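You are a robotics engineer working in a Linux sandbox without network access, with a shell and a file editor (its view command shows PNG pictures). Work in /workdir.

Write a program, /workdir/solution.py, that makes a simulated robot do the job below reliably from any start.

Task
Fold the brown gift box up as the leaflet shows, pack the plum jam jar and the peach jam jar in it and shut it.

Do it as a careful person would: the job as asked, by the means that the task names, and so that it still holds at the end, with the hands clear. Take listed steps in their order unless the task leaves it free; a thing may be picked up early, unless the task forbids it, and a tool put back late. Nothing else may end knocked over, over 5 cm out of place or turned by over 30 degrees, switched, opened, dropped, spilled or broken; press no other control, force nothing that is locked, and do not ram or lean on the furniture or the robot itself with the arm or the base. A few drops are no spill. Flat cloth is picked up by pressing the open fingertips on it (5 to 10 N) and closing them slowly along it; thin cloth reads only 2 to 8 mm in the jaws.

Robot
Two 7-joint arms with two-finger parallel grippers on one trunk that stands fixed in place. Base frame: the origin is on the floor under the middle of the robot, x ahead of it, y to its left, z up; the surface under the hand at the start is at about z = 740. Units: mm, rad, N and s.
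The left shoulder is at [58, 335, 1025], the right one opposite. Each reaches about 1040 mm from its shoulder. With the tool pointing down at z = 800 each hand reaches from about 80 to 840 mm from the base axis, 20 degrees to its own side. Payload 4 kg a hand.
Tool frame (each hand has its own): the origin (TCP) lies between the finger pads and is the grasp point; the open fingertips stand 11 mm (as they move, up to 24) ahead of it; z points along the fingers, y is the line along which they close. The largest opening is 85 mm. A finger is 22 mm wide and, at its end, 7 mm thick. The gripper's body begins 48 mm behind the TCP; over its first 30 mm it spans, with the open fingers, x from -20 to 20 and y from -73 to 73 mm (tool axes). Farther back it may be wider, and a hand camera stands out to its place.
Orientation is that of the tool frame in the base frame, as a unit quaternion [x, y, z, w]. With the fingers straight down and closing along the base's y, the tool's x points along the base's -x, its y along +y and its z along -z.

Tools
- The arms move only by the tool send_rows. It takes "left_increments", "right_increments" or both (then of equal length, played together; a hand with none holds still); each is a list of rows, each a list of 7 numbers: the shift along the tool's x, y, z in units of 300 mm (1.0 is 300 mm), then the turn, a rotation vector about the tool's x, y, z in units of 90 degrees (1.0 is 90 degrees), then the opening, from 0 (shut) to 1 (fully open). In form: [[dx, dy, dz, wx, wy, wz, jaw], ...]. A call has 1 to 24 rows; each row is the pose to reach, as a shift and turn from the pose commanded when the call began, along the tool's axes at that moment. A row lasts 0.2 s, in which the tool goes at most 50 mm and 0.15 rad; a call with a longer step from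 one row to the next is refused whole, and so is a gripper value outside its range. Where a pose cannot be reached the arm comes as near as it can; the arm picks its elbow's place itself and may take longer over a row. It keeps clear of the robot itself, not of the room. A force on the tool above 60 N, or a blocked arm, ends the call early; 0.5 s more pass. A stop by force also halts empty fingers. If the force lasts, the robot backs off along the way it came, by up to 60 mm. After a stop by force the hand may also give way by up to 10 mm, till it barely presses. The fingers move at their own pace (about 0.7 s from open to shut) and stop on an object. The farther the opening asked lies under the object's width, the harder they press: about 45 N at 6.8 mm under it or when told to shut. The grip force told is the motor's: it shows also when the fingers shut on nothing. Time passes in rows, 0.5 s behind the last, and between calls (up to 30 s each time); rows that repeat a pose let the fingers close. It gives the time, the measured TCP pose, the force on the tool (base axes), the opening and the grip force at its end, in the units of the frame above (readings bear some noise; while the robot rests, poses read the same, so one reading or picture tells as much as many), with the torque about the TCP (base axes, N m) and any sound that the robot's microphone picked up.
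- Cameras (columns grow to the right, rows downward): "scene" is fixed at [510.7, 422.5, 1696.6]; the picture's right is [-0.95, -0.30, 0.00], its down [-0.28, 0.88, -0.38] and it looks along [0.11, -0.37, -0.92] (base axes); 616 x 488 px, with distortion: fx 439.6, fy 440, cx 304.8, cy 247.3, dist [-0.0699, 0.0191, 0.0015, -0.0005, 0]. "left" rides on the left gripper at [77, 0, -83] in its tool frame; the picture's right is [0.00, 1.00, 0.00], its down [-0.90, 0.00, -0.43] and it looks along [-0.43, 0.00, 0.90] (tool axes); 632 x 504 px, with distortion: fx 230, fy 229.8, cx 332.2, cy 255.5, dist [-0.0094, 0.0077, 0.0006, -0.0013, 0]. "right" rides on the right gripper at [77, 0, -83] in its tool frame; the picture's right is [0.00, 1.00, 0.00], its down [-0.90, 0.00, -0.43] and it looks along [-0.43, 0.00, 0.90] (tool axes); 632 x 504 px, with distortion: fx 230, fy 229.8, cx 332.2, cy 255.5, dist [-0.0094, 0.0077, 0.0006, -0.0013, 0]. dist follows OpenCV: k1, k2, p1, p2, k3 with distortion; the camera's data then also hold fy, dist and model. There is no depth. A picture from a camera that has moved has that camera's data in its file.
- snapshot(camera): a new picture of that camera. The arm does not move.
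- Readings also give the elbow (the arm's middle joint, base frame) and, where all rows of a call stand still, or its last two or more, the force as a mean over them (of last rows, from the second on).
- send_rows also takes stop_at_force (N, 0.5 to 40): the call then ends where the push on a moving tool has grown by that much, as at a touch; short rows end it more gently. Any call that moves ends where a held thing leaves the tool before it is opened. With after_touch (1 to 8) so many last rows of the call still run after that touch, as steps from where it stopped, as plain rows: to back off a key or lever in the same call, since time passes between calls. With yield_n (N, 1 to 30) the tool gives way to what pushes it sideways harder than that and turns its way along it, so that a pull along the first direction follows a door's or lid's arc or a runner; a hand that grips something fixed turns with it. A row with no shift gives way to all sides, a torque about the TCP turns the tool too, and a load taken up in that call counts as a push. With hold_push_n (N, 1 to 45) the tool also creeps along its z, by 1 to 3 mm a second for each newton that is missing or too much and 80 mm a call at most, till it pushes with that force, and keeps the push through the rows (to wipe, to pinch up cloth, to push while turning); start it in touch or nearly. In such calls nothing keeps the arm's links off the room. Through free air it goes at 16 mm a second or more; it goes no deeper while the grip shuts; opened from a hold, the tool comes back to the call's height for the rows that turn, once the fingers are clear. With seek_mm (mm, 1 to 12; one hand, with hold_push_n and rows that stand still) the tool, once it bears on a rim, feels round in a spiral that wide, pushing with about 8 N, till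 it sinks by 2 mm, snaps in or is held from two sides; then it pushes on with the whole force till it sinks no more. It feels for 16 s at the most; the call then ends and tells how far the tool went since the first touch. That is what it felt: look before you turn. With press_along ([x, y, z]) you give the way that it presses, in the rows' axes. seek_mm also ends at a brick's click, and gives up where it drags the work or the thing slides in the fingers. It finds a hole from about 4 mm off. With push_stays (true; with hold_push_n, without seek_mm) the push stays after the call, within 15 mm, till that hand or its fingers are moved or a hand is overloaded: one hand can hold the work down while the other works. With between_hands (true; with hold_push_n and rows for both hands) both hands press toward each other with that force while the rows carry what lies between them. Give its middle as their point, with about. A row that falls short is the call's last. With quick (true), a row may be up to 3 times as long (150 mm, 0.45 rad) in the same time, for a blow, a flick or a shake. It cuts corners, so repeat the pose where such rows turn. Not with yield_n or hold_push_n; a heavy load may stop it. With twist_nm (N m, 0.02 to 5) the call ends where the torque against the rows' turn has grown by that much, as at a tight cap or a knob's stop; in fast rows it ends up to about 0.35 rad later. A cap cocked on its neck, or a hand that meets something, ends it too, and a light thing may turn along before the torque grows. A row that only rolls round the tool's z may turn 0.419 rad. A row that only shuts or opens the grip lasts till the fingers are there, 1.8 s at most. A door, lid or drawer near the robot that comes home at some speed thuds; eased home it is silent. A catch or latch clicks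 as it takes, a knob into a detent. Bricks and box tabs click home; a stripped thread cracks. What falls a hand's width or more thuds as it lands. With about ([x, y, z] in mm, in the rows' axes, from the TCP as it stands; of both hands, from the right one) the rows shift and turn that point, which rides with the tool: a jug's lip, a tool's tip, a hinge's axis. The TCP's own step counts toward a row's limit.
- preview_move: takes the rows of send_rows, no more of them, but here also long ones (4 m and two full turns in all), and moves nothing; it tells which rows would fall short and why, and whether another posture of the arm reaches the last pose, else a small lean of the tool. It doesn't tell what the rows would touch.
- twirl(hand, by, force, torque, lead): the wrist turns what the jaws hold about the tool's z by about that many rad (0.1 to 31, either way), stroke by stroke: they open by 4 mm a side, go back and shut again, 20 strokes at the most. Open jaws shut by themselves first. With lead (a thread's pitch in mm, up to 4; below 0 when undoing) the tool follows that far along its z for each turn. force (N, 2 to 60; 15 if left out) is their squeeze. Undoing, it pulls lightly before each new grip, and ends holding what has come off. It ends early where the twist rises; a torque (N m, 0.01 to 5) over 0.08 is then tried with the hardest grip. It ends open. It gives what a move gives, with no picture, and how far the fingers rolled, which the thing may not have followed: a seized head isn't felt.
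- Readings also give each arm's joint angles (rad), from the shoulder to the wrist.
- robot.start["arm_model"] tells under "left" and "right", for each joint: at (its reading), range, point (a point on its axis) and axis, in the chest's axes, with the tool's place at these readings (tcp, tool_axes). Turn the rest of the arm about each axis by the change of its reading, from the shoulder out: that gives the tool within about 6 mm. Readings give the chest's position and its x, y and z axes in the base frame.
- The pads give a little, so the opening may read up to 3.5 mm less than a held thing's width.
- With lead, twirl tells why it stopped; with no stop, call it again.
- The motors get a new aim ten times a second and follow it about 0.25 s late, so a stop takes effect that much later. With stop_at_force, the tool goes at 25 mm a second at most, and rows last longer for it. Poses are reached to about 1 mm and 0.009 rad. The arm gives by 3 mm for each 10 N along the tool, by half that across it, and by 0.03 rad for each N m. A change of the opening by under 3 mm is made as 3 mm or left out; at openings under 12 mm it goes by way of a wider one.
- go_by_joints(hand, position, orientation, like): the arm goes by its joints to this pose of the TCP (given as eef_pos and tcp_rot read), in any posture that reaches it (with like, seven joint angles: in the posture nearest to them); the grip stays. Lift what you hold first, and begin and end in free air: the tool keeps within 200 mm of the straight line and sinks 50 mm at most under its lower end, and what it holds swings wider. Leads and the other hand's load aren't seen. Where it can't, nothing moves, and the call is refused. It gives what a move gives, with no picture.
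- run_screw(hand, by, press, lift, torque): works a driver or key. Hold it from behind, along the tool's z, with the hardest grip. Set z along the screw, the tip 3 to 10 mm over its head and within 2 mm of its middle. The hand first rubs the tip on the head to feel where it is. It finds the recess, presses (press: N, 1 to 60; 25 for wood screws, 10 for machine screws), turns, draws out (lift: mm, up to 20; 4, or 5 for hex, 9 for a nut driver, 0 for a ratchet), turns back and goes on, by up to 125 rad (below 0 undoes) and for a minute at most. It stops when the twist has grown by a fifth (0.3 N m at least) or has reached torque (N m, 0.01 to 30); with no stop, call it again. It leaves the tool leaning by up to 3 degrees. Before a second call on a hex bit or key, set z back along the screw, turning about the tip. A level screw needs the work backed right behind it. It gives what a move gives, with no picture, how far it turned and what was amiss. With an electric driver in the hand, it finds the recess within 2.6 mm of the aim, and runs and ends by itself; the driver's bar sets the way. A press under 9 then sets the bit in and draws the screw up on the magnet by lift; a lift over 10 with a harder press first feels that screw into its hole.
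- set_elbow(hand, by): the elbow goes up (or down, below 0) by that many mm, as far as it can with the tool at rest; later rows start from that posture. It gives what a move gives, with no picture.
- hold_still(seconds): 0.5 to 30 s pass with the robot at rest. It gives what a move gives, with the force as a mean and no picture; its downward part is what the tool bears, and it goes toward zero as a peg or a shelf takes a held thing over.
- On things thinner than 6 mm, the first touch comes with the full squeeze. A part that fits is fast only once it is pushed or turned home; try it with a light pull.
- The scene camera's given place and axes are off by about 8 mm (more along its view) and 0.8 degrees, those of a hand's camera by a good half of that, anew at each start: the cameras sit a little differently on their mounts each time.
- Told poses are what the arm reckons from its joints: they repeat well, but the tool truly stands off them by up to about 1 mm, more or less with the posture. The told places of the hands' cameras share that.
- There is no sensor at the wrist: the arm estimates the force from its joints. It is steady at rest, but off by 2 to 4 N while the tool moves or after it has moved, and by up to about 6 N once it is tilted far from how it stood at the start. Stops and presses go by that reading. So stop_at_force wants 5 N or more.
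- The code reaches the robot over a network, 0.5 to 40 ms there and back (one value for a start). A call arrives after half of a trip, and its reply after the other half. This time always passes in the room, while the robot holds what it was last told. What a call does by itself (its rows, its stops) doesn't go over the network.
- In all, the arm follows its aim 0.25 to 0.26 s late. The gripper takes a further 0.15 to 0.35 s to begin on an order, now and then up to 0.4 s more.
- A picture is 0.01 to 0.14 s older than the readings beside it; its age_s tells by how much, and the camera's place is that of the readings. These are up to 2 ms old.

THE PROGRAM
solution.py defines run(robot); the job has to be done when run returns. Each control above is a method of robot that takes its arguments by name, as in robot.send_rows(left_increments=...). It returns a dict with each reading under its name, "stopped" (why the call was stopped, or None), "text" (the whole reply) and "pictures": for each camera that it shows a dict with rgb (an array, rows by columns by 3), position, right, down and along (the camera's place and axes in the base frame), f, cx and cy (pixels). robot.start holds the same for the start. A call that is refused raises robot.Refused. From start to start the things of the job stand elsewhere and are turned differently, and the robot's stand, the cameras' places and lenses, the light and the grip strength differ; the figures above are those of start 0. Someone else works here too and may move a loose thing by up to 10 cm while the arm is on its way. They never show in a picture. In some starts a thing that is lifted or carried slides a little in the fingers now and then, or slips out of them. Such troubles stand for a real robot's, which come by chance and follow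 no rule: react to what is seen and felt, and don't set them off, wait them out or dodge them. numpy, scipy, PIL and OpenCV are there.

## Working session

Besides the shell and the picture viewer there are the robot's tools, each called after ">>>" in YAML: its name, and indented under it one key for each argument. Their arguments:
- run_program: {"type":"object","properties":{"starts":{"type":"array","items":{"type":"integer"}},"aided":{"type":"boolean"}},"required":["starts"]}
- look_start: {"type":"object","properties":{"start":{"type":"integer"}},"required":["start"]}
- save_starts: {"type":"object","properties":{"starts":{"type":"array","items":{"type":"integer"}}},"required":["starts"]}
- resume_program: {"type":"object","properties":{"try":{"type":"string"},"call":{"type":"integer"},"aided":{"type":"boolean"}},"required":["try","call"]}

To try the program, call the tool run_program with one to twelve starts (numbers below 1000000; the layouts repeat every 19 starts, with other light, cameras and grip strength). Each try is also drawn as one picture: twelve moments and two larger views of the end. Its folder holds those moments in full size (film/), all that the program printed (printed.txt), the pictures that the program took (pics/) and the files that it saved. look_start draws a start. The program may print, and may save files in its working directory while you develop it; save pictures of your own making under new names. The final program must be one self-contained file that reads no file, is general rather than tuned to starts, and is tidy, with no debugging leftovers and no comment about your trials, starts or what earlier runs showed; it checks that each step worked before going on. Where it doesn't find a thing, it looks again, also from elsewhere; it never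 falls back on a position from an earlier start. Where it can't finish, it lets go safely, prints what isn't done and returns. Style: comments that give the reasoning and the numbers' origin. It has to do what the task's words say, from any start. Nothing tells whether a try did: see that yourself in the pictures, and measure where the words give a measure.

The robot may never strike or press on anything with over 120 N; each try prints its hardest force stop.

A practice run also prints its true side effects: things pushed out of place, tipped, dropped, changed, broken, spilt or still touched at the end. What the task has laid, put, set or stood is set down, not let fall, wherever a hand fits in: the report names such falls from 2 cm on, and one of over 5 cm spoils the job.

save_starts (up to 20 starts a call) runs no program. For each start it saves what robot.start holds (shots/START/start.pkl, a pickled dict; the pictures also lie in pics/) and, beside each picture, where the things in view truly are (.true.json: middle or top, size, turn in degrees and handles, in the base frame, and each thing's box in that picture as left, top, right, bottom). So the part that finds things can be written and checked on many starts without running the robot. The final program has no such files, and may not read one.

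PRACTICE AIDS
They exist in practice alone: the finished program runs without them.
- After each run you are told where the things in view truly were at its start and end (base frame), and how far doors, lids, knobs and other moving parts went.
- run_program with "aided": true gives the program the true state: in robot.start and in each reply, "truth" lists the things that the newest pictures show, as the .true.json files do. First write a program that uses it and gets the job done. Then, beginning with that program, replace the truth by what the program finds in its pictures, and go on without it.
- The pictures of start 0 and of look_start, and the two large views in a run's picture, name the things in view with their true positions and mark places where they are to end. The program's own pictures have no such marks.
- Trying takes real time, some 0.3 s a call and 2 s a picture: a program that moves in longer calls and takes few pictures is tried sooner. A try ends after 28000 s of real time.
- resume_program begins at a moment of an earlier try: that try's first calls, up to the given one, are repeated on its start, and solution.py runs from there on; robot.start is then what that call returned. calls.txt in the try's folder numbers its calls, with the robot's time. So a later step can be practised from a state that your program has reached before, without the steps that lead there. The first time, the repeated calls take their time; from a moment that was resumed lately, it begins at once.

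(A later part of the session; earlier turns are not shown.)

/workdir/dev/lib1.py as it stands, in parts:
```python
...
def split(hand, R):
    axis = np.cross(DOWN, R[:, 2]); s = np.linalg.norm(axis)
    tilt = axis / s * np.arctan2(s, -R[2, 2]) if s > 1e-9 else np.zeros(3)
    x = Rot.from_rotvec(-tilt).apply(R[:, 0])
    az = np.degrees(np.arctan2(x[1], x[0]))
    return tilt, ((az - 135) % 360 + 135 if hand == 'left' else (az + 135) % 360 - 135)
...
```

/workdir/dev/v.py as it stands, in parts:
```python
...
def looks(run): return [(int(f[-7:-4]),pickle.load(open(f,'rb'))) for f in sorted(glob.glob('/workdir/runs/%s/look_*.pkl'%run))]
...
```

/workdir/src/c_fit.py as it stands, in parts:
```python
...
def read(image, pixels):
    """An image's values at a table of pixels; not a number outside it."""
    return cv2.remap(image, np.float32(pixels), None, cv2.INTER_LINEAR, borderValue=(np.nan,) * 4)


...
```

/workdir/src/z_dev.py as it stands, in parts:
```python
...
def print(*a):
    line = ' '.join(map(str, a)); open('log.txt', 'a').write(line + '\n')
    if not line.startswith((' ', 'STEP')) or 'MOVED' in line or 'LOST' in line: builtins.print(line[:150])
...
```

>>> run_program:
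  starts: [49,39,41,44,45,47]
  aided: true

```text
start 49: the program ran to its end; ended at 647 s after 258 calls; force stops 0; side effects: none; picture: runs/053_start49/film.png
truly, at the start (base frame, mm): brown gift box middle [610.0, 213.0, 741.0], turned -120.0 degrees; plum jam jar middle [541.0, -97.0, 763.0], turned -97.0 degrees; brown gift box inside top [614.0, 211.0, 743.0], turned -120.0 degrees; peach jam jar middle [639.0, -162.0, 763.0], turned -104.0 degrees; brown gift box left front ear middle [595.0, 354.0, 741.0], turned to -0.0 degrees (shut 90.0, open 0.0); brown gift box front wall middle [537.0, 256.0, 741.0], turned to 0.0 degrees (shut 90.0, open 0.0); brown gift box left outer wall middle [674.0, 321.0, 741.0], turned to -0.0 degrees (shut 90.0, open 0.0); brown gift box left wall top middle [691.0, 351.0, 741.0], turned to 0.0 degrees (shut 90.0, open 0.0); brown gift box right front ear middle [480.0, 157.0, 741.0], turned to -0.0 degrees (shut 90.0, open 0.0); brown gift box left inner wall middle [708.0, 380.0, 741.0], turned to 0.0 degrees (shut 90.0, open 0.0); brown gift box left back ear middle [740.0, 269.0, 741.0], turned to 0.0 degrees (shut 90.0, open 0.0); brown gift box back wall middle [684.0, 170.0, 741.0], turned to -0.0 degrees (shut 90.0, open 0.0); brown gift box right outer wall middle [547.0, 105.0, 741.0], turned to -0.0 degrees (shut 90.0, open 0.0); brown gift box right wall top middle [530.0, 75.0, 741.0], turned to 0.0 degrees (shut 90.0, open 0.0); brown gift box right back ear middle [625.0, 72.0, 741.0], turned to 0.0 degrees (shut 90.0, open 0.0); brown gift box right inner wall middle [512.0, 45.0, 741.0], turned to 0.0 degrees (shut 90.0, open 0.0)
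truly, at the end (base frame, mm): brown gift box right wall top middle [522.0, 136.0, 805.0], turned to 80.3 degrees (shut 90.0, open 0.0); brown gift box left wall top middle [522.0, 317.0, 805.0], turned to 81.5 degrees (shut 90.0, open 0.0); brown gift box right outer wall middle [522.0, 133.0, 773.0], turned to 89.6 degrees (shut 90.0, open 0.0); brown gift box left outer wall middle [523.0, 320.0, 773.0], turned to 89.6 degrees (shut 90.0, open 0.0); brown gift box right lid wing middle [523.0, 144.0, 779.0], turned to 89.1 degrees (shut 90.0, open 0.0); brown gift box right inner wall middle [522.0, 140.0, 775.0], turned to 99.0 degrees (shut 90.0, open 0.0); brown gift box left lid wing middle [524.0, 309.0, 779.0], turned to 89.1 degrees (shut 90.0, open 0.0); brown gift box left inner wall middle [522.0, 313.0, 775.0], turned to 97.8 degrees (shut 90.0, open 0.0); brown gift box lid middle [522.0, 227.0, 802.0], turned to 91.3 degrees (shut 90.0, open 0.0); brown gift box tuck flap middle [471.0, 227.0, 772.0], turned to 88.3 degrees (shut 90.0, open 0.0); brown gift box front wall middle [468.0, 227.0, 773.0], turned to 89.2 degrees (shut 90.0, open 0.0); brown gift box back wall middle [575.0, 226.0, 773.0], turned to 91.2 degrees (shut 90.0, open 0.0)
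truly, parts that move: brown gift box left front ear turns from 90 (shut) to 0 (open) degrees: -0 at the start, -1.6 to 149.3 on the way, 89.5 at the end; brown gift box front wall turns from 90 (shut) to 0 (open) degrees: 0 at the start, 0 to 135.2 on the way, 89.2 at the end; brown gift box left outer wall turns from 90 (shut) to 0 (open) degrees: -0 at the start, -0 to 90.4 on the way, 89.6 at the end; brown gift box left wall top turns from 90 (shut) to 0 (open) degrees: 0 at the start, 0 to 99 on the way, 81.5 at the end; brown gift box right front ear turns from 90 (shut) to 0 (open) degrees: -0 at the start, -1.6 to 144.2 on the way, 89.5 at the end; brown gift box left inner wall turns from 90 (shut) to 0 (open) degrees: 0 at the start, 0 to 109.4 on the way, 97.8 at the end; brown gift box left back ear turns from 90 (shut) to 0 (open) degrees: 0 at the start, -37 to 144.3 on the way, 89.5 at the end; brown gift box back wall turns from 90 (shut) to 0 (open) degrees: -0 at the start, -0 to 148.9 on the way, 91.2 at the end
The jars are packed and the box is shut.
END 646.9 clicks 4 [258]

start 39: the program ran to its end; ended at 622 s after 246 calls; force stops 0; side effects: none; picture: runs/053_start39/film.png
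truly, at the start (base frame, mm): brown gift box middle [499.0, 26.0, 741.0], turned -97.0 degrees; plum jam jar middle [463.0, -220.0, 763.0], turned -100.0 degrees; brown gift box inside top [503.0, 26.0, 743.0], turned -97.0 degrees; peach jam jar middle [598.0, -261.0, 763.0], turned -111.0 degrees; brown gift box left front ear middle [430.0, 150.0, 741.0], turned to -0.0 degrees (shut 90.0, open 0.0); brown gift box front wall middle [414.0, 37.0, 741.0], turned to 0.0 degrees (shut 90.0, open 0.0); brown gift box left outer wall middle [514.0, 150.0, 741.0], turned to -0.0 degrees (shut 90.0, open 0.0); brown gift box left wall top middle [519.0, 185.0, 741.0], turned to 0.0 degrees (shut 90.0, open 0.0); brown gift box right inner wall middle [475.0, -166.0, 741.0], turned to 0.0 degrees (shut 90.0, open 0.0); brown gift box right wall top middle [479.0, -132.0, 741.0], turned to 0.0 degrees (shut 90.0, open 0.0); brown gift box left inner wall middle [523.0, 219.0, 741.0], turned to 0.0 degrees (shut 90.0, open 0.0); brown gift box left back ear middle [596.0, 129.0, 741.0], turned to 0.0 degrees (shut 90.0, open 0.0); brown gift box right outer wall middle [484.0, -98.0, 741.0], turned to -0.0 degrees (shut 90.0, open 0.0); brown gift box back wall middle [584.0, 16.0, 741.0], turned to -0.0 degrees (shut 90.0, open 0.0); brown gift box right back ear middle [568.0, -97.0, 741.0], turned to 0.0 degrees (shut 90.0, open 0.0); brown gift box right front ear middle [401.0, -76.0, 741.0], turned to -0.0 degrees (shut 90.0, open 0.0)
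truly, at the end (base frame, mm): brown gift box right wall top middle [492.0, 135.0, 805.0], turned to 82.9 degrees (shut 90.0, open 0.0); brown gift box left wall top middle [489.0, 315.0, 805.0], turned to 82.4 degrees (shut 90.0, open 0.0); brown gift box right outer wall middle [492.0, 132.0, 773.0], turned to 89.6 degrees (shut 90.0, open 0.0); brown gift box left outer wall middle [489.0, 319.0, 773.0], turned to 89.6 degrees (shut 90.0, open 0.0); brown gift box right lid wing middle [493.0, 143.0, 779.0], turned to 89.1 degrees (shut 90.0, open 0.0); brown gift box right inner wall middle [492.0, 139.0, 774.0], turned to 96.4 degrees (shut 90.0, open 0.0); brown gift box left lid wing middle [490.0, 308.0, 779.0], turned to 89.1 degrees (shut 90.0, open 0.0); brown gift box left inner wall middle [489.0, 312.0, 774.0], turned to 96.9 degrees (shut 90.0, open 0.0); brown gift box lid middle [490.0, 225.0, 802.0], turned to 91.2 degrees (shut 90.0, open 0.0); brown gift box tuck flap middle [439.0, 224.0, 772.0], turned to 88.4 degrees (shut 90.0, open 0.0); brown gift box front wall middle [436.0, 224.0, 773.0], turned to 89.2 degrees (shut 90.0, open 0.0); brown gift box back wall middle [544.0, 226.0, 773.0], turned to 91.2 degrees (shut 90.0, open 0.0)
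truly, parts that move: brown gift box left front ear turns from 90 (shut) to 0 (open) degrees: -0 at the start, -3.8 to 154.3 on the way, 89.5 at the end; brown gift box front wall turns from 90 (shut) to 0 (open) degrees: 0 at the start, 0 to 136.6 on the way, 89.2 at the end; brown gift box left outer wall turns from 90 (shut) to 0 (open) degrees: -0 at the start, -0 to 90.4 on the way, 89.6 at the end; brown gift box left wall top turns from 90 (shut) to 0 (open) degrees: 0 at the start, 0 to 99.2 on the way, 82.4 at the end; brown gift box right inner wall turns from 90 (shut) to 0 (open) degrees: 0 at the start, -0.1 to 109.2 on the way, 96.4 at the end; brown gift box right wall top turns from 90 (shut) to 0 (open) degrees: 0 at the start, 0 to 99.3 on the way, 82.9 at the end; brown gift box left inner wall turns from 90 (shut) to 0 (open) degrees: 0 at the start, 0 to 108.8 on the way, 96.9 at the end; brown gift box left back ear turns from 90 (shut) to 0 (open) degrees: 0 at the start, -37.5 to 148.7 on the way, 89.5 at the end
The jars are packed and the box is shut.
END 621.7 clicks 4 [246]

start 41: the program ran to its end; ended at 612 s after 248 calls; force stops 0; side effects: none; picture: runs/053_start41/film.png
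truly, at the start (base frame, mm): brown gift box middle [572.0, 196.0, 741.0], turned -90.0 degrees; plum jam jar middle [549.0, -171.0, 763.0], turned -87.0 degrees; brown gift box inside top [576.0, 196.0, 743.0], turned -90.0 degrees; peach jam jar middle [636.0, -196.0, 763.0], turned -86.0 degrees; brown gift box left outer wall middle [573.0, 321.0, 741.0], turned to -0.0 degrees (shut 90.0, open 0.0); brown gift box left wall top middle [573.0, 356.0, 741.0], turned to 0.0 degrees (shut 90.0, open 0.0); brown gift box left front ear middle [489.0, 310.0, 741.0], turned to -0.0 degrees (shut 90.0, open 0.0); brown gift box left inner wall middle [573.0, 390.0, 741.0], turned to 0.0 degrees (shut 90.0, open 0.0); brown gift box left back ear middle [657.0, 309.0, 741.0], turned to 0.0 degrees (shut 90.0, open 0.0); brown gift box front wall middle [487.0, 197.0, 741.0], turned to 0.0 degrees (shut 90.0, open 0.0); brown gift box back wall middle [658.0, 196.0, 741.0], turned to -0.0 degrees (shut 90.0, open 0.0); brown gift box left lid wing middle [742.0, 300.0, 741.0], turned to 0.0 degrees (shut 90.0, open 0.0); brown gift box lid middle [742.0, 195.0, 741.0], turned to -0.0 degrees (shut 90.0, open 0.0); brown gift box right front ear middle [487.0, 83.0, 741.0], turned to -0.0 degrees (shut 90.0, open 0.0); brown gift box right outer wall middle [571.0, 71.0, 741.0], turned to -0.0 degrees (shut 90.0, open 0.0); brown gift box right back ear middle [656.0, 82.0, 741.0], turned to 0.0 degrees (shut 90.0, open 0.0)
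truly, at the end (base frame, mm): brown gift box right wall top middle [525.0, 138.0, 805.0], turned to 82.8 degrees (shut 90.0, open 0.0); brown gift box left wall top middle [521.0, 318.0, 805.0], turned to 81.7 degrees (shut 90.0, open 0.0); brown gift box right outer wall middle [525.0, 135.0, 773.0], turned to 89.6 degrees (shut 90.0, open 0.0); brown gift box right lid wing middle [526.0, 146.0, 779.0], turned to 89.1 degrees (shut 90.0, open 0.0); brown gift box left outer wall middle [521.0, 322.0, 773.0], turned to 89.6 degrees (shut 90.0, open 0.0); brown gift box right inner wall middle [525.0, 142.0, 774.0], turned to 96.5 degrees (shut 90.0, open 0.0); brown gift box left lid wing middle [522.0, 311.0, 779.0], turned to 89.1 degrees (shut 90.0, open 0.0); brown gift box left inner wall middle [521.0, 315.0, 775.0], turned to 97.6 degrees (shut 90.0, open 0.0); brown gift box lid middle [523.0, 228.0, 802.0], turned to 91.3 degrees (shut 90.0, open 0.0); brown gift box tuck flap middle [472.0, 227.0, 772.0], turned to 88.3 degrees (shut 90.0, open 0.0); brown gift box front wall middle [469.0, 227.0, 773.0], turned to 89.2 degrees (shut 90.0, open 0.0); brown gift box back wall middle [576.0, 229.0, 773.0], turned to 91.2 degrees (shut 90.0, open 0.0)
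truly, parts that move: brown gift box left outer wall turns from 90 (shut) to 0 (open) degrees: -0 at the start, -0 to 90.4 on the way, 89.6 at the end; brown gift box left wall top turns from 90 (shut) to 0 (open) degrees: 0 at the start, 0 to 99 on the way, 81.7 at the end; brown gift box left front ear turns from 90 (shut) to 0 (open) degrees: -0 at the start, -4 to 146.5 on the way, 89.5 at the end; brown gift box left inner wall turns from 90 (shut) to 0 (open) degrees: 0 at the start, 0 to 110.2 on the way, 97.6 at the end; brown gift box left back ear turns from 90 (shut) to 0 (open) degrees: 0 at the start, -37.3 to 148.3 on the way, 89.5 at the end; brown gift box front wall turns from 90 (shut) to 0 (open) degrees: 0 at the start, 0 to 136.7 on the way, 89.2 at the end; brown gift box back wall turns from 90 (shut) to 0 (open) degrees: -0 at the start, -0 to 149.9 on the way, 91.2 at the end; brown gift box left lid wing turns from 90 (shut) to 0 (open) degrees: 0 at the start, 0 to 145.9 on the way, 89.1 at the end
The jars are packed and the box is shut.
END 612.0 clicks 4 [248]

start 44: the program ran to its end; ended at 623 s after 248 calls; force stops 0; side effects: none; picture: runs/053_start44/film.png
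truly, at the start (base frame, mm): brown gift box middle [532.0, 122.0, 741.0], turned -58.0 degrees; plum jam jar middle [522.0, -129.0, 763.0], turned -92.0 degrees; brown gift box inside top [535.0, 124.0, 743.0], turned -58.0 degrees; peach jam jar middle [591.0, -130.0, 763.0], turned -90.0 degrees; brown gift box left outer wall middle [466.0, 228.0, 741.0], turned to -0.0 degrees (shut 90.0, open 0.0); brown gift box left wall top middle [447.0, 257.0, 741.0], turned to 0.0 degrees (shut 90.0, open 0.0); brown gift box left back ear middle [543.0, 263.0, 741.0], turned to 0.0 degrees (shut 90.0, open 0.0); brown gift box left inner wall middle [429.0, 287.0, 741.0], turned to 0.0 degrees (shut 90.0, open 0.0); brown gift box left front ear middle [400.0, 174.0, 741.0], turned to -0.0 degrees (shut 90.0, open 0.0); brown gift box left lid wing middle [620.0, 300.0, 741.0], turned to 0.0 degrees (shut 90.0, open 0.0); brown gift box back wall middle [605.0, 167.0, 741.0], turned to -0.0 degrees (shut 90.0, open 0.0); brown gift box right front ear middle [520.0, -19.0, 741.0], turned to -0.0 degrees (shut 90.0, open 0.0); brown gift box front wall middle [459.0, 77.0, 741.0], turned to 0.0 degrees (shut 90.0, open 0.0); brown gift box right inner wall middle [634.0, -43.0, 741.0], turned to 0.0 degrees (shut 90.0, open 0.0); brown gift box right wall top middle [616.0, -14.0, 741.0], turned to 0.0 degrees (shut 90.0, open 0.0); brown gift box lid middle [676.0, 211.0, 741.0], turned to -0.0 degrees (shut 90.0, open 0.0)
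truly, at the end (base frame, mm): brown gift box left wall top middle [495.0, 318.0, 805.0], turned to 82.7 degrees (shut 90.0, open 0.0); brown gift box right wall top middle [491.0, 137.0, 805.0], turned to 83.1 degrees (shut 90.0, open 0.0); brown gift box left outer wall middle [495.0, 321.0, 773.0], turned to 89.6 degrees (shut 90.0, open 0.0); brown gift box right outer wall middle [491.0, 134.0, 773.0], turned to 89.6 degrees (shut 90.0, open 0.0); brown gift box left lid wing middle [496.0, 310.0, 779.0], turned to 89.1 degrees (shut 90.0, open 0.0); brown gift box right lid wing middle [493.0, 145.0, 779.0], turned to 89.1 degrees (shut 90.0, open 0.0); brown gift box left inner wall middle [495.0, 314.0, 774.0], turned to 96.6 degrees (shut 90.0, open 0.0); brown gift box right inner wall middle [492.0, 141.0, 774.0], turned to 96.2 degrees (shut 90.0, open 0.0); brown gift box lid middle [494.0, 227.0, 802.0], turned to 91.3 degrees (shut 90.0, open 0.0); brown gift box front wall middle [439.0, 229.0, 773.0], turned to 89.2 degrees (shut 90.0, open 0.0); brown gift box tuck flap middle [442.0, 228.0, 772.0], turned to 88.3 degrees (shut 90.0, open 0.0); brown gift box back wall middle [547.0, 226.0, 773.0], turned to 91.2 degrees (shut 90.0, open 0.0)
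truly, parts that move: brown gift box left outer wall turns from 90 (shut) to 0 (open) degrees: -0 at the start, -0 to 90.4 on the way, 89.6 at the end; brown gift box left wall top turns from 90 (shut) to 0 (open) degrees: 0 at the start, 0 to 99.2 on the way, 82.7 at the end; brown gift box left back ear turns from 90 (shut) to 0 (open) degrees: 0 at the start, -37.3 to 150 on the way, 89.5 at the end; brown gift box left inner wall turns from 90 (shut) to 0 (open) degrees: 0 at the start, 0 to 109.4 on the way, 96.6 at the end; brown gift box left front ear turns from 90 (shut) to 0 (open) degrees: -0 at the start, -2.2 to 149.7 on the way, 89.5 at the end; brown gift box left lid wing turns from 90 (shut) to 0 (open) degrees: 0 at the start, 0 to 150.5 on the way, 89.1 at the end; brown gift box back wall turns from 90 (shut) to 0 (open) degrees: -0 at the start, -0 to 149.9 on the way, 91.2 at the end; brown gift box right front ear turns from 90 (shut) to 0 (open) degrees: -0 at the start, -2.2 to 146.2 on the way, 89.5 at the end
The jars are packed and the box is shut.
END 622.4 clicks 4 [248]

start 45: the program ran to its end; ended at 664 s after 261 calls; force stops 0; side effects: none; picture: runs/053_start45/film.png
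truly, at the start (base frame, mm): brown gift box middle [561.0, 184.0, 741.0], turned -85.0 degrees; plum jam jar middle [511.0, -149.0, 763.0], turned -68.0 degrees; brown gift box inside top [565.0, 184.0, 743.0], turned -85.0 degrees; peach jam jar middle [647.0, -91.0, 763.0], turned -71.0 degrees; brown gift box left front ear middle [468.0, 290.0, 741.0], turned to -0.0 degrees (shut 90.0, open 0.0); brown gift box front wall middle [476.0, 176.0, 741.0], turned to 0.0 degrees (shut 90.0, open 0.0); brown gift box left outer wall middle [550.0, 308.0, 741.0], turned to -0.0 degrees (shut 90.0, open 0.0); brown gift box left wall top middle [547.0, 343.0, 741.0], turned to 0.0 degrees (shut 90.0, open 0.0); brown gift box left inner wall middle [544.0, 377.0, 741.0], turned to 0.0 degrees (shut 90.0, open 0.0); brown gift box left back ear middle [635.0, 305.0, 741.0], turned to 0.0 degrees (shut 90.0, open 0.0); brown gift box back wall middle [647.0, 191.0, 741.0], turned to -0.0 degrees (shut 90.0, open 0.0); brown gift box right front ear middle [488.0, 63.0, 741.0], turned to -0.0 degrees (shut 90.0, open 0.0); brown gift box right outer wall middle [572.0, 59.0, 741.0], turned to -0.0 degrees (shut 90.0, open 0.0); brown gift box right inner wall middle [578.0, -9.0, 741.0], turned to 0.0 degrees (shut 90.0, open 0.0); brown gift box right wall top middle [575.0, 25.0, 741.0], turned to 0.0 degrees (shut 90.0, open 0.0); brown gift box right back ear middle [655.0, 78.0, 741.0], turned to 0.0 degrees (shut 90.0, open 0.0)
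truly, at the end (base frame, mm): brown gift box right wall top middle [526.0, 136.0, 805.0], turned to 82.3 degrees (shut 90.0, open 0.0); brown gift box left wall top middle [523.0, 316.0, 805.0], turned to 80.8 degrees (shut 90.0, open 0.0); brown gift box right outer wall middle [526.0, 132.0, 773.0], turned to 89.6 degrees (shut 90.0, open 0.0); brown gift box left outer wall middle [522.0, 319.0, 773.0], turned to 89.6 degrees (shut 90.0, open 0.0); brown gift box right lid wing middle [527.0, 143.0, 779.0], turned to 89.1 degrees (shut 90.0, open 0.0); brown gift box right inner wall middle [526.0, 139.0, 774.0], turned to 97.0 degrees (shut 90.0, open 0.0); brown gift box left lid wing middle [524.0, 308.0, 779.0], turned to 89.1 degrees (shut 90.0, open 0.0); brown gift box left inner wall middle [523.0, 312.0, 775.0], turned to 98.4 degrees (shut 90.0, open 0.0); brown gift box lid middle [525.0, 226.0, 802.0], turned to 91.3 degrees (shut 90.0, open 0.0); brown gift box tuck flap middle [473.0, 225.0, 772.0], turned to 88.3 degrees (shut 90.0, open 0.0); brown gift box front wall middle [470.0, 225.0, 773.0], turned to 89.2 degrees (shut 90.0, open 0.0); brown gift box back wall middle [578.0, 227.0, 773.0], turned to 91.2 degrees (shut 90.0, open 0.0)
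truly, parts that move: brown gift box left front ear turns from 90 (shut) to 0 (open) degrees: -0 at the start, -4.4 to 149.5 on the way, 89.5 at the end; brown gift box front wall turns from 90 (shut) to 0 (open) degrees: 0 at the start, 0 to 136.9 on the way, 89.2 at the end; brown gift box left outer wall turns from 90 (shut) to 0 (open) degrees: -0 at the start, -0 to 90.4 on the way, 89.6 at the end; brown gift box left wall top turns from 90 (shut) to 0 (open) degrees: 0 at the start, 0 to 99.2 on the way, 80.8 at the end; brown gift box left inner wall turns from 90 (shut) to 0 (open) degrees: 0 at the start, 0 to 109.7 on the way, 98.4 at the end; brown gift box left back ear turns from 90 (shut) to 0 (open) degrees: 0 at the start, -37.6 to 148.1 on the way, 89.5 at the end; brown gift box back wall turns from 90 (shut) to 0 (open) degrees: -0 at the start, -0.4 to 150 on the way, 91.2 at the end; brown gift box right front ear turns from 90 (shut) to 0 (open) degrees: -0 at the start, -4.4 to 145.7 on the way, 89.5 at the end
The jars are packed and the box is shut.
END 663.9 clicks 4 [261]

start 47: the program ran to its end; ended at 622 s after 249 calls; force stops 0; side effects: none; picture: runs/053_start47/film.png
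truly, at the start (base frame, mm): brown gift box middle [558.0, 132.0, 741.0], turned -123.0 degrees; plum jam jar middle [512.0, -206.0, 763.0], turned -82.0 degrees; brown gift box inside top [561.0, 130.0, 743.0], turned -123.0 degrees; peach jam jar middle [587.0, -202.0, 763.0], turned -74.0 degrees; brown gift box front wall middle [486.0, 178.0, 741.0], turned to 0.0 degrees (shut 90.0, open 0.0); brown gift box left front ear middle [549.0, 273.0, 741.0], turned to -0.0 degrees (shut 90.0, open 0.0); brown gift box left outer wall middle [625.0, 237.0, 741.0], turned to -0.0 degrees (shut 90.0, open 0.0); brown gift box left wall top middle [644.0, 266.0, 741.0], turned to 0.0 degrees (shut 90.0, open 0.0); brown gift box right front ear middle [425.0, 82.0, 741.0], turned to -0.0 degrees (shut 90.0, open 0.0); brown gift box left inner wall middle [663.0, 295.0, 741.0], turned to 0.0 degrees (shut 90.0, open 0.0); brown gift box back wall middle [630.0, 85.0, 741.0], turned to -0.0 degrees (shut 90.0, open 0.0); brown gift box right outer wall middle [490.0, 27.0, 741.0], turned to -0.0 degrees (shut 90.0, open 0.0); brown gift box left back ear middle [690.0, 182.0, 741.0], turned to 0.0 degrees (shut 90.0, open 0.0); brown gift box right wall top middle [471.0, -3.0, 741.0], turned to 0.0 degrees (shut 90.0, open 0.0); brown gift box right inner wall middle [452.0, -31.0, 741.0], turned to 0.0 degrees (shut 90.0, open 0.0); brown gift box right back ear middle [567.0, -9.0, 741.0], turned to 0.0 degrees (shut 90.0, open 0.0)
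truly, at the end (base frame, mm): brown gift box right wall top middle [489.0, 138.0, 805.0], turned to 81.1 degrees (shut 90.0, open 0.0); brown gift box left wall top middle [492.0, 318.0, 805.0], turned to 81.2 degrees (shut 90.0, open 0.0); brown gift box right outer wall middle [489.0, 135.0, 773.0], turned to 89.6 degrees (shut 90.0, open 0.0); brown gift box left outer wall middle [492.0, 322.0, 773.0], turned to 89.6 degrees (shut 90.0, open 0.0); brown gift box right lid wing middle [490.0, 146.0, 779.0], turned to 89.1 degrees (shut 90.0, open 0.0); brown gift box right inner wall middle [489.0, 142.0, 775.0], turned to 98.2 degrees (shut 90.0, open 0.0); brown gift box left lid wing middle [493.0, 311.0, 779.0], turned to 89.1 degrees (shut 90.0, open 0.0); brown gift box left inner wall middle [492.0, 315.0, 775.0], turned to 98.1 degrees (shut 90.0, open 0.0); brown gift box lid middle [491.0, 228.0, 802.0], turned to 91.3 degrees (shut 90.0, open 0.0); brown gift box front wall middle [436.0, 229.0, 773.0], turned to 89.2 degrees (shut 90.0, open 0.0); brown gift box tuck flap middle [439.0, 229.0, 772.0], turned to 88.3 degrees (shut 90.0, open 0.0); brown gift box back wall middle [544.0, 227.0, 773.0], turned to 91.2 degrees (shut 90.0, open 0.0)
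truly, parts that move: brown gift box front wall turns from 90 (shut) to 0 (open) degrees: 0 at the start, 0 to 135.5 on the way, 89.2 at the end; brown gift box left front ear turns from 90 (shut) to 0 (open) degrees: -0 at the start, -2.1 to 146.8 on the way, 89.5 at the end; brown gift box left outer wall turns from 90 (shut) to 0 (open) degrees: -0 at the start, -0 to 90.4 on the way, 89.6 at the end; brown gift box left wall top turns from 90 (shut) to 0 (open) degrees: 0 at the start, 0 to 99.1 on the way, 81.2 at the end; brown gift box right front ear turns from 90 (shut) to 0 (open) degrees: -0 at the start, -2.1 to 144.6 on the way, 89.5 at the end; brown gift box left inner wall turns from 90 (shut) to 0 (open) degrees: 0 at the start, 0 to 109.6 on the way, 98.1 at the end; brown gift box back wall turns from 90 (shut) to 0 (open) degrees: -0 at the start, -0 to 148.7 on the way, 91.2 at the end; brown gift box right outer wall turns from 90 (shut) to 0 (open) degrees: -0 at the start, -0 to 90.4 on the way, 89.6 at the end
The jars are packed and the box is shut.
END 622.1 clicks 4 [249]
```

```bash
cd /workdir; cat > dev/odd.py <<'E'
# odd.py RUN... : what stands out in the logs of runs
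import sys,glob,re,collections
for r in sys.argv[1:]:
    for f in sorted(glob.glob('/workdir/runs/%s*/log.txt'%r)):
        L=open(f).read().splitlines(); out=[]; looks=collections.Counter(); step=None; low=100
        for l in L:
            if l.startswith('STEP'): step=l.split()[1]
            elif l.startswith(('  look','  LOST')):
                looks[step]+=1; low=min(low,int(re.search(r'sh(\d+)',l).group(1)))
                m=re.search(r'err\((\S+) (\S+) (\S+)\)',l)
                if 'LOST' in l or m and any(abs(float(a))>b for a,b in zip(m.groups(),(3,3,1))): out.append(l[:110])
            elif 'NOTE' in l:
                if 'click, click' not in l and not (step=='7' and 'force on the tool chan' in l): out.append('s%s '%step+re.sub(r'stopped in row (\d+) *(\(.*hand\))?: the',r'STOP\1',l.strip())[:90])
            elif 'MOVED' in l or not l.startswith((' ','END','The jars')): out.append(l[:120])
        print(f.split('/')[3],'looks',*[looks[str(k)] for k in range(1,10)],'low',low,'|',L[-1])
        for o in out: print('    ',o)
E
python3 dev/odd.py 051 053
```

```text
051_start38 looks 3 1 2 5 3 5 4 7 1 low 86 | DONE 658.4 clicks 4
     s6 NOTE[163] STOP19 held thing left the tool; the commanded pose is now the measured one
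     DONE 658.4 clicks 4
051_start40 looks 3 1 2 5 3 4 4 7 1 low 87 | DONE 635.5 clicks 4
     s6 NOTE[160] STOP19 held thing left the tool; the commanded pose is now the measured one
     s9 NOTE[249] STOP5 held thing left the tool; the commanded pose is now the measured one
     DONE 635.5 clicks 4
051_start43 looks 3 1 2 5 3 4 4 7 1 low 85 | DONE 627.2 clicks 4
     s6 NOTE[155] STOP24 held thing left the tool; the commanded pose is now the measured one
     DONE 627.2 clicks 4
051_start46 looks 2 1 2 5 3 4 4 7 1 low 86 | DONE 633.3 clicks 4
       look[89] (489 227 -90) err(-1.1 -3.3 -0.4) sh96 FRO=88/88 rFE=89/86
       look[99] (489 227 -90) err(-0.7 -3.5 -0.3) sh95 BAC=88/88
       look[144] (491 228 -90) err(-0.8 -3.2 -0.4) sh92 rFE=89 rBE=80
       look[154] (491 228 -91) err(-0.6 -3.1 -0.5) sh86 BAC=89/89 rBE=88
       look[231] (489 229 -92) err(-1.4 -3.6 -0.4) sh96
     DONE 633.3 clicks 4
051_start49 looks 0 0 0 0 0 0 0 0 0 low 100 | FAILED Missed('stopped in row 19 (right hand): the arm was blocked; the commanded pose is now the measured one') [3]
     s0 NOTE[3] the right forearm leant on something, up to 53 N
     s0 NOTE[3] hardest press of base, trunk or arm so far: 45 N
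     s0 NOTE[3] STOP19 arm was blocked; the commanded pose is now the measured one
     FAILED Missed('stopped in row 19 (right hand): the arm was blocked; the commanded pose is now the measured one') [3]
051_start50 looks 2 1 2 5 3 4 4 7 1 low 84 | DONE 635.6 clicks 4
     s5 NOTE[127] STOP24 held thing left the tool; the commanded pose is now the measured one
     DONE 635.6 clicks 4
053_start39 looks 2 1 2 5 3 4 4 7 1 low 86 | END 621.7 clicks 4 [246]
     s5 NOTE[124] STOP24 held thing left the tool; the commanded pose is now the measured one
     s6 NOTE[151] STOP24 held thing left the tool; the commanded pose is now the measured one
053_start41 looks 2 1 2 5 3 4 4 7 1 low 84 | END 612.0 clicks 4 [248]
     s6 NOTE[153] STOP24 held thing left the tool; the commanded pose is now the measured one
       look[160] (524 233 -89) err(-3.1 -0.1 -0.1) sh90 rO=89/90 rT=82/83 rI=98
053_start44 looks 2 1 2 5 3 4 4 7 1 low 82 | END 622.4 clicks 4 [248]
     s5 NOTE[124] STOP24 held thing left the tool; the commanded pose is now the measured one
053_start45 looks 2 2 2 5 3 5 4 7 1 low 84 | END 663.9 clicks 4 [261]
053_start47 looks 2 1 2 5 3 4 4 7 1 low 86 | END 622.1 clicks 4 [249]
     s5 NOTE[124] STOP24 held thing left the tool; the commanded pose is now the measured one
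     s6 NOTE[153] STOP19 held thing left the tool; the commanded pose is now the measured one
053_start49 looks 3 1 2 5 3 4 4 7 1 low 88 | END 646.9 clicks 4 [258]
     s6 NOTE[162] STOP19 held thing left the tool; the commanded pose is now the measured one
```

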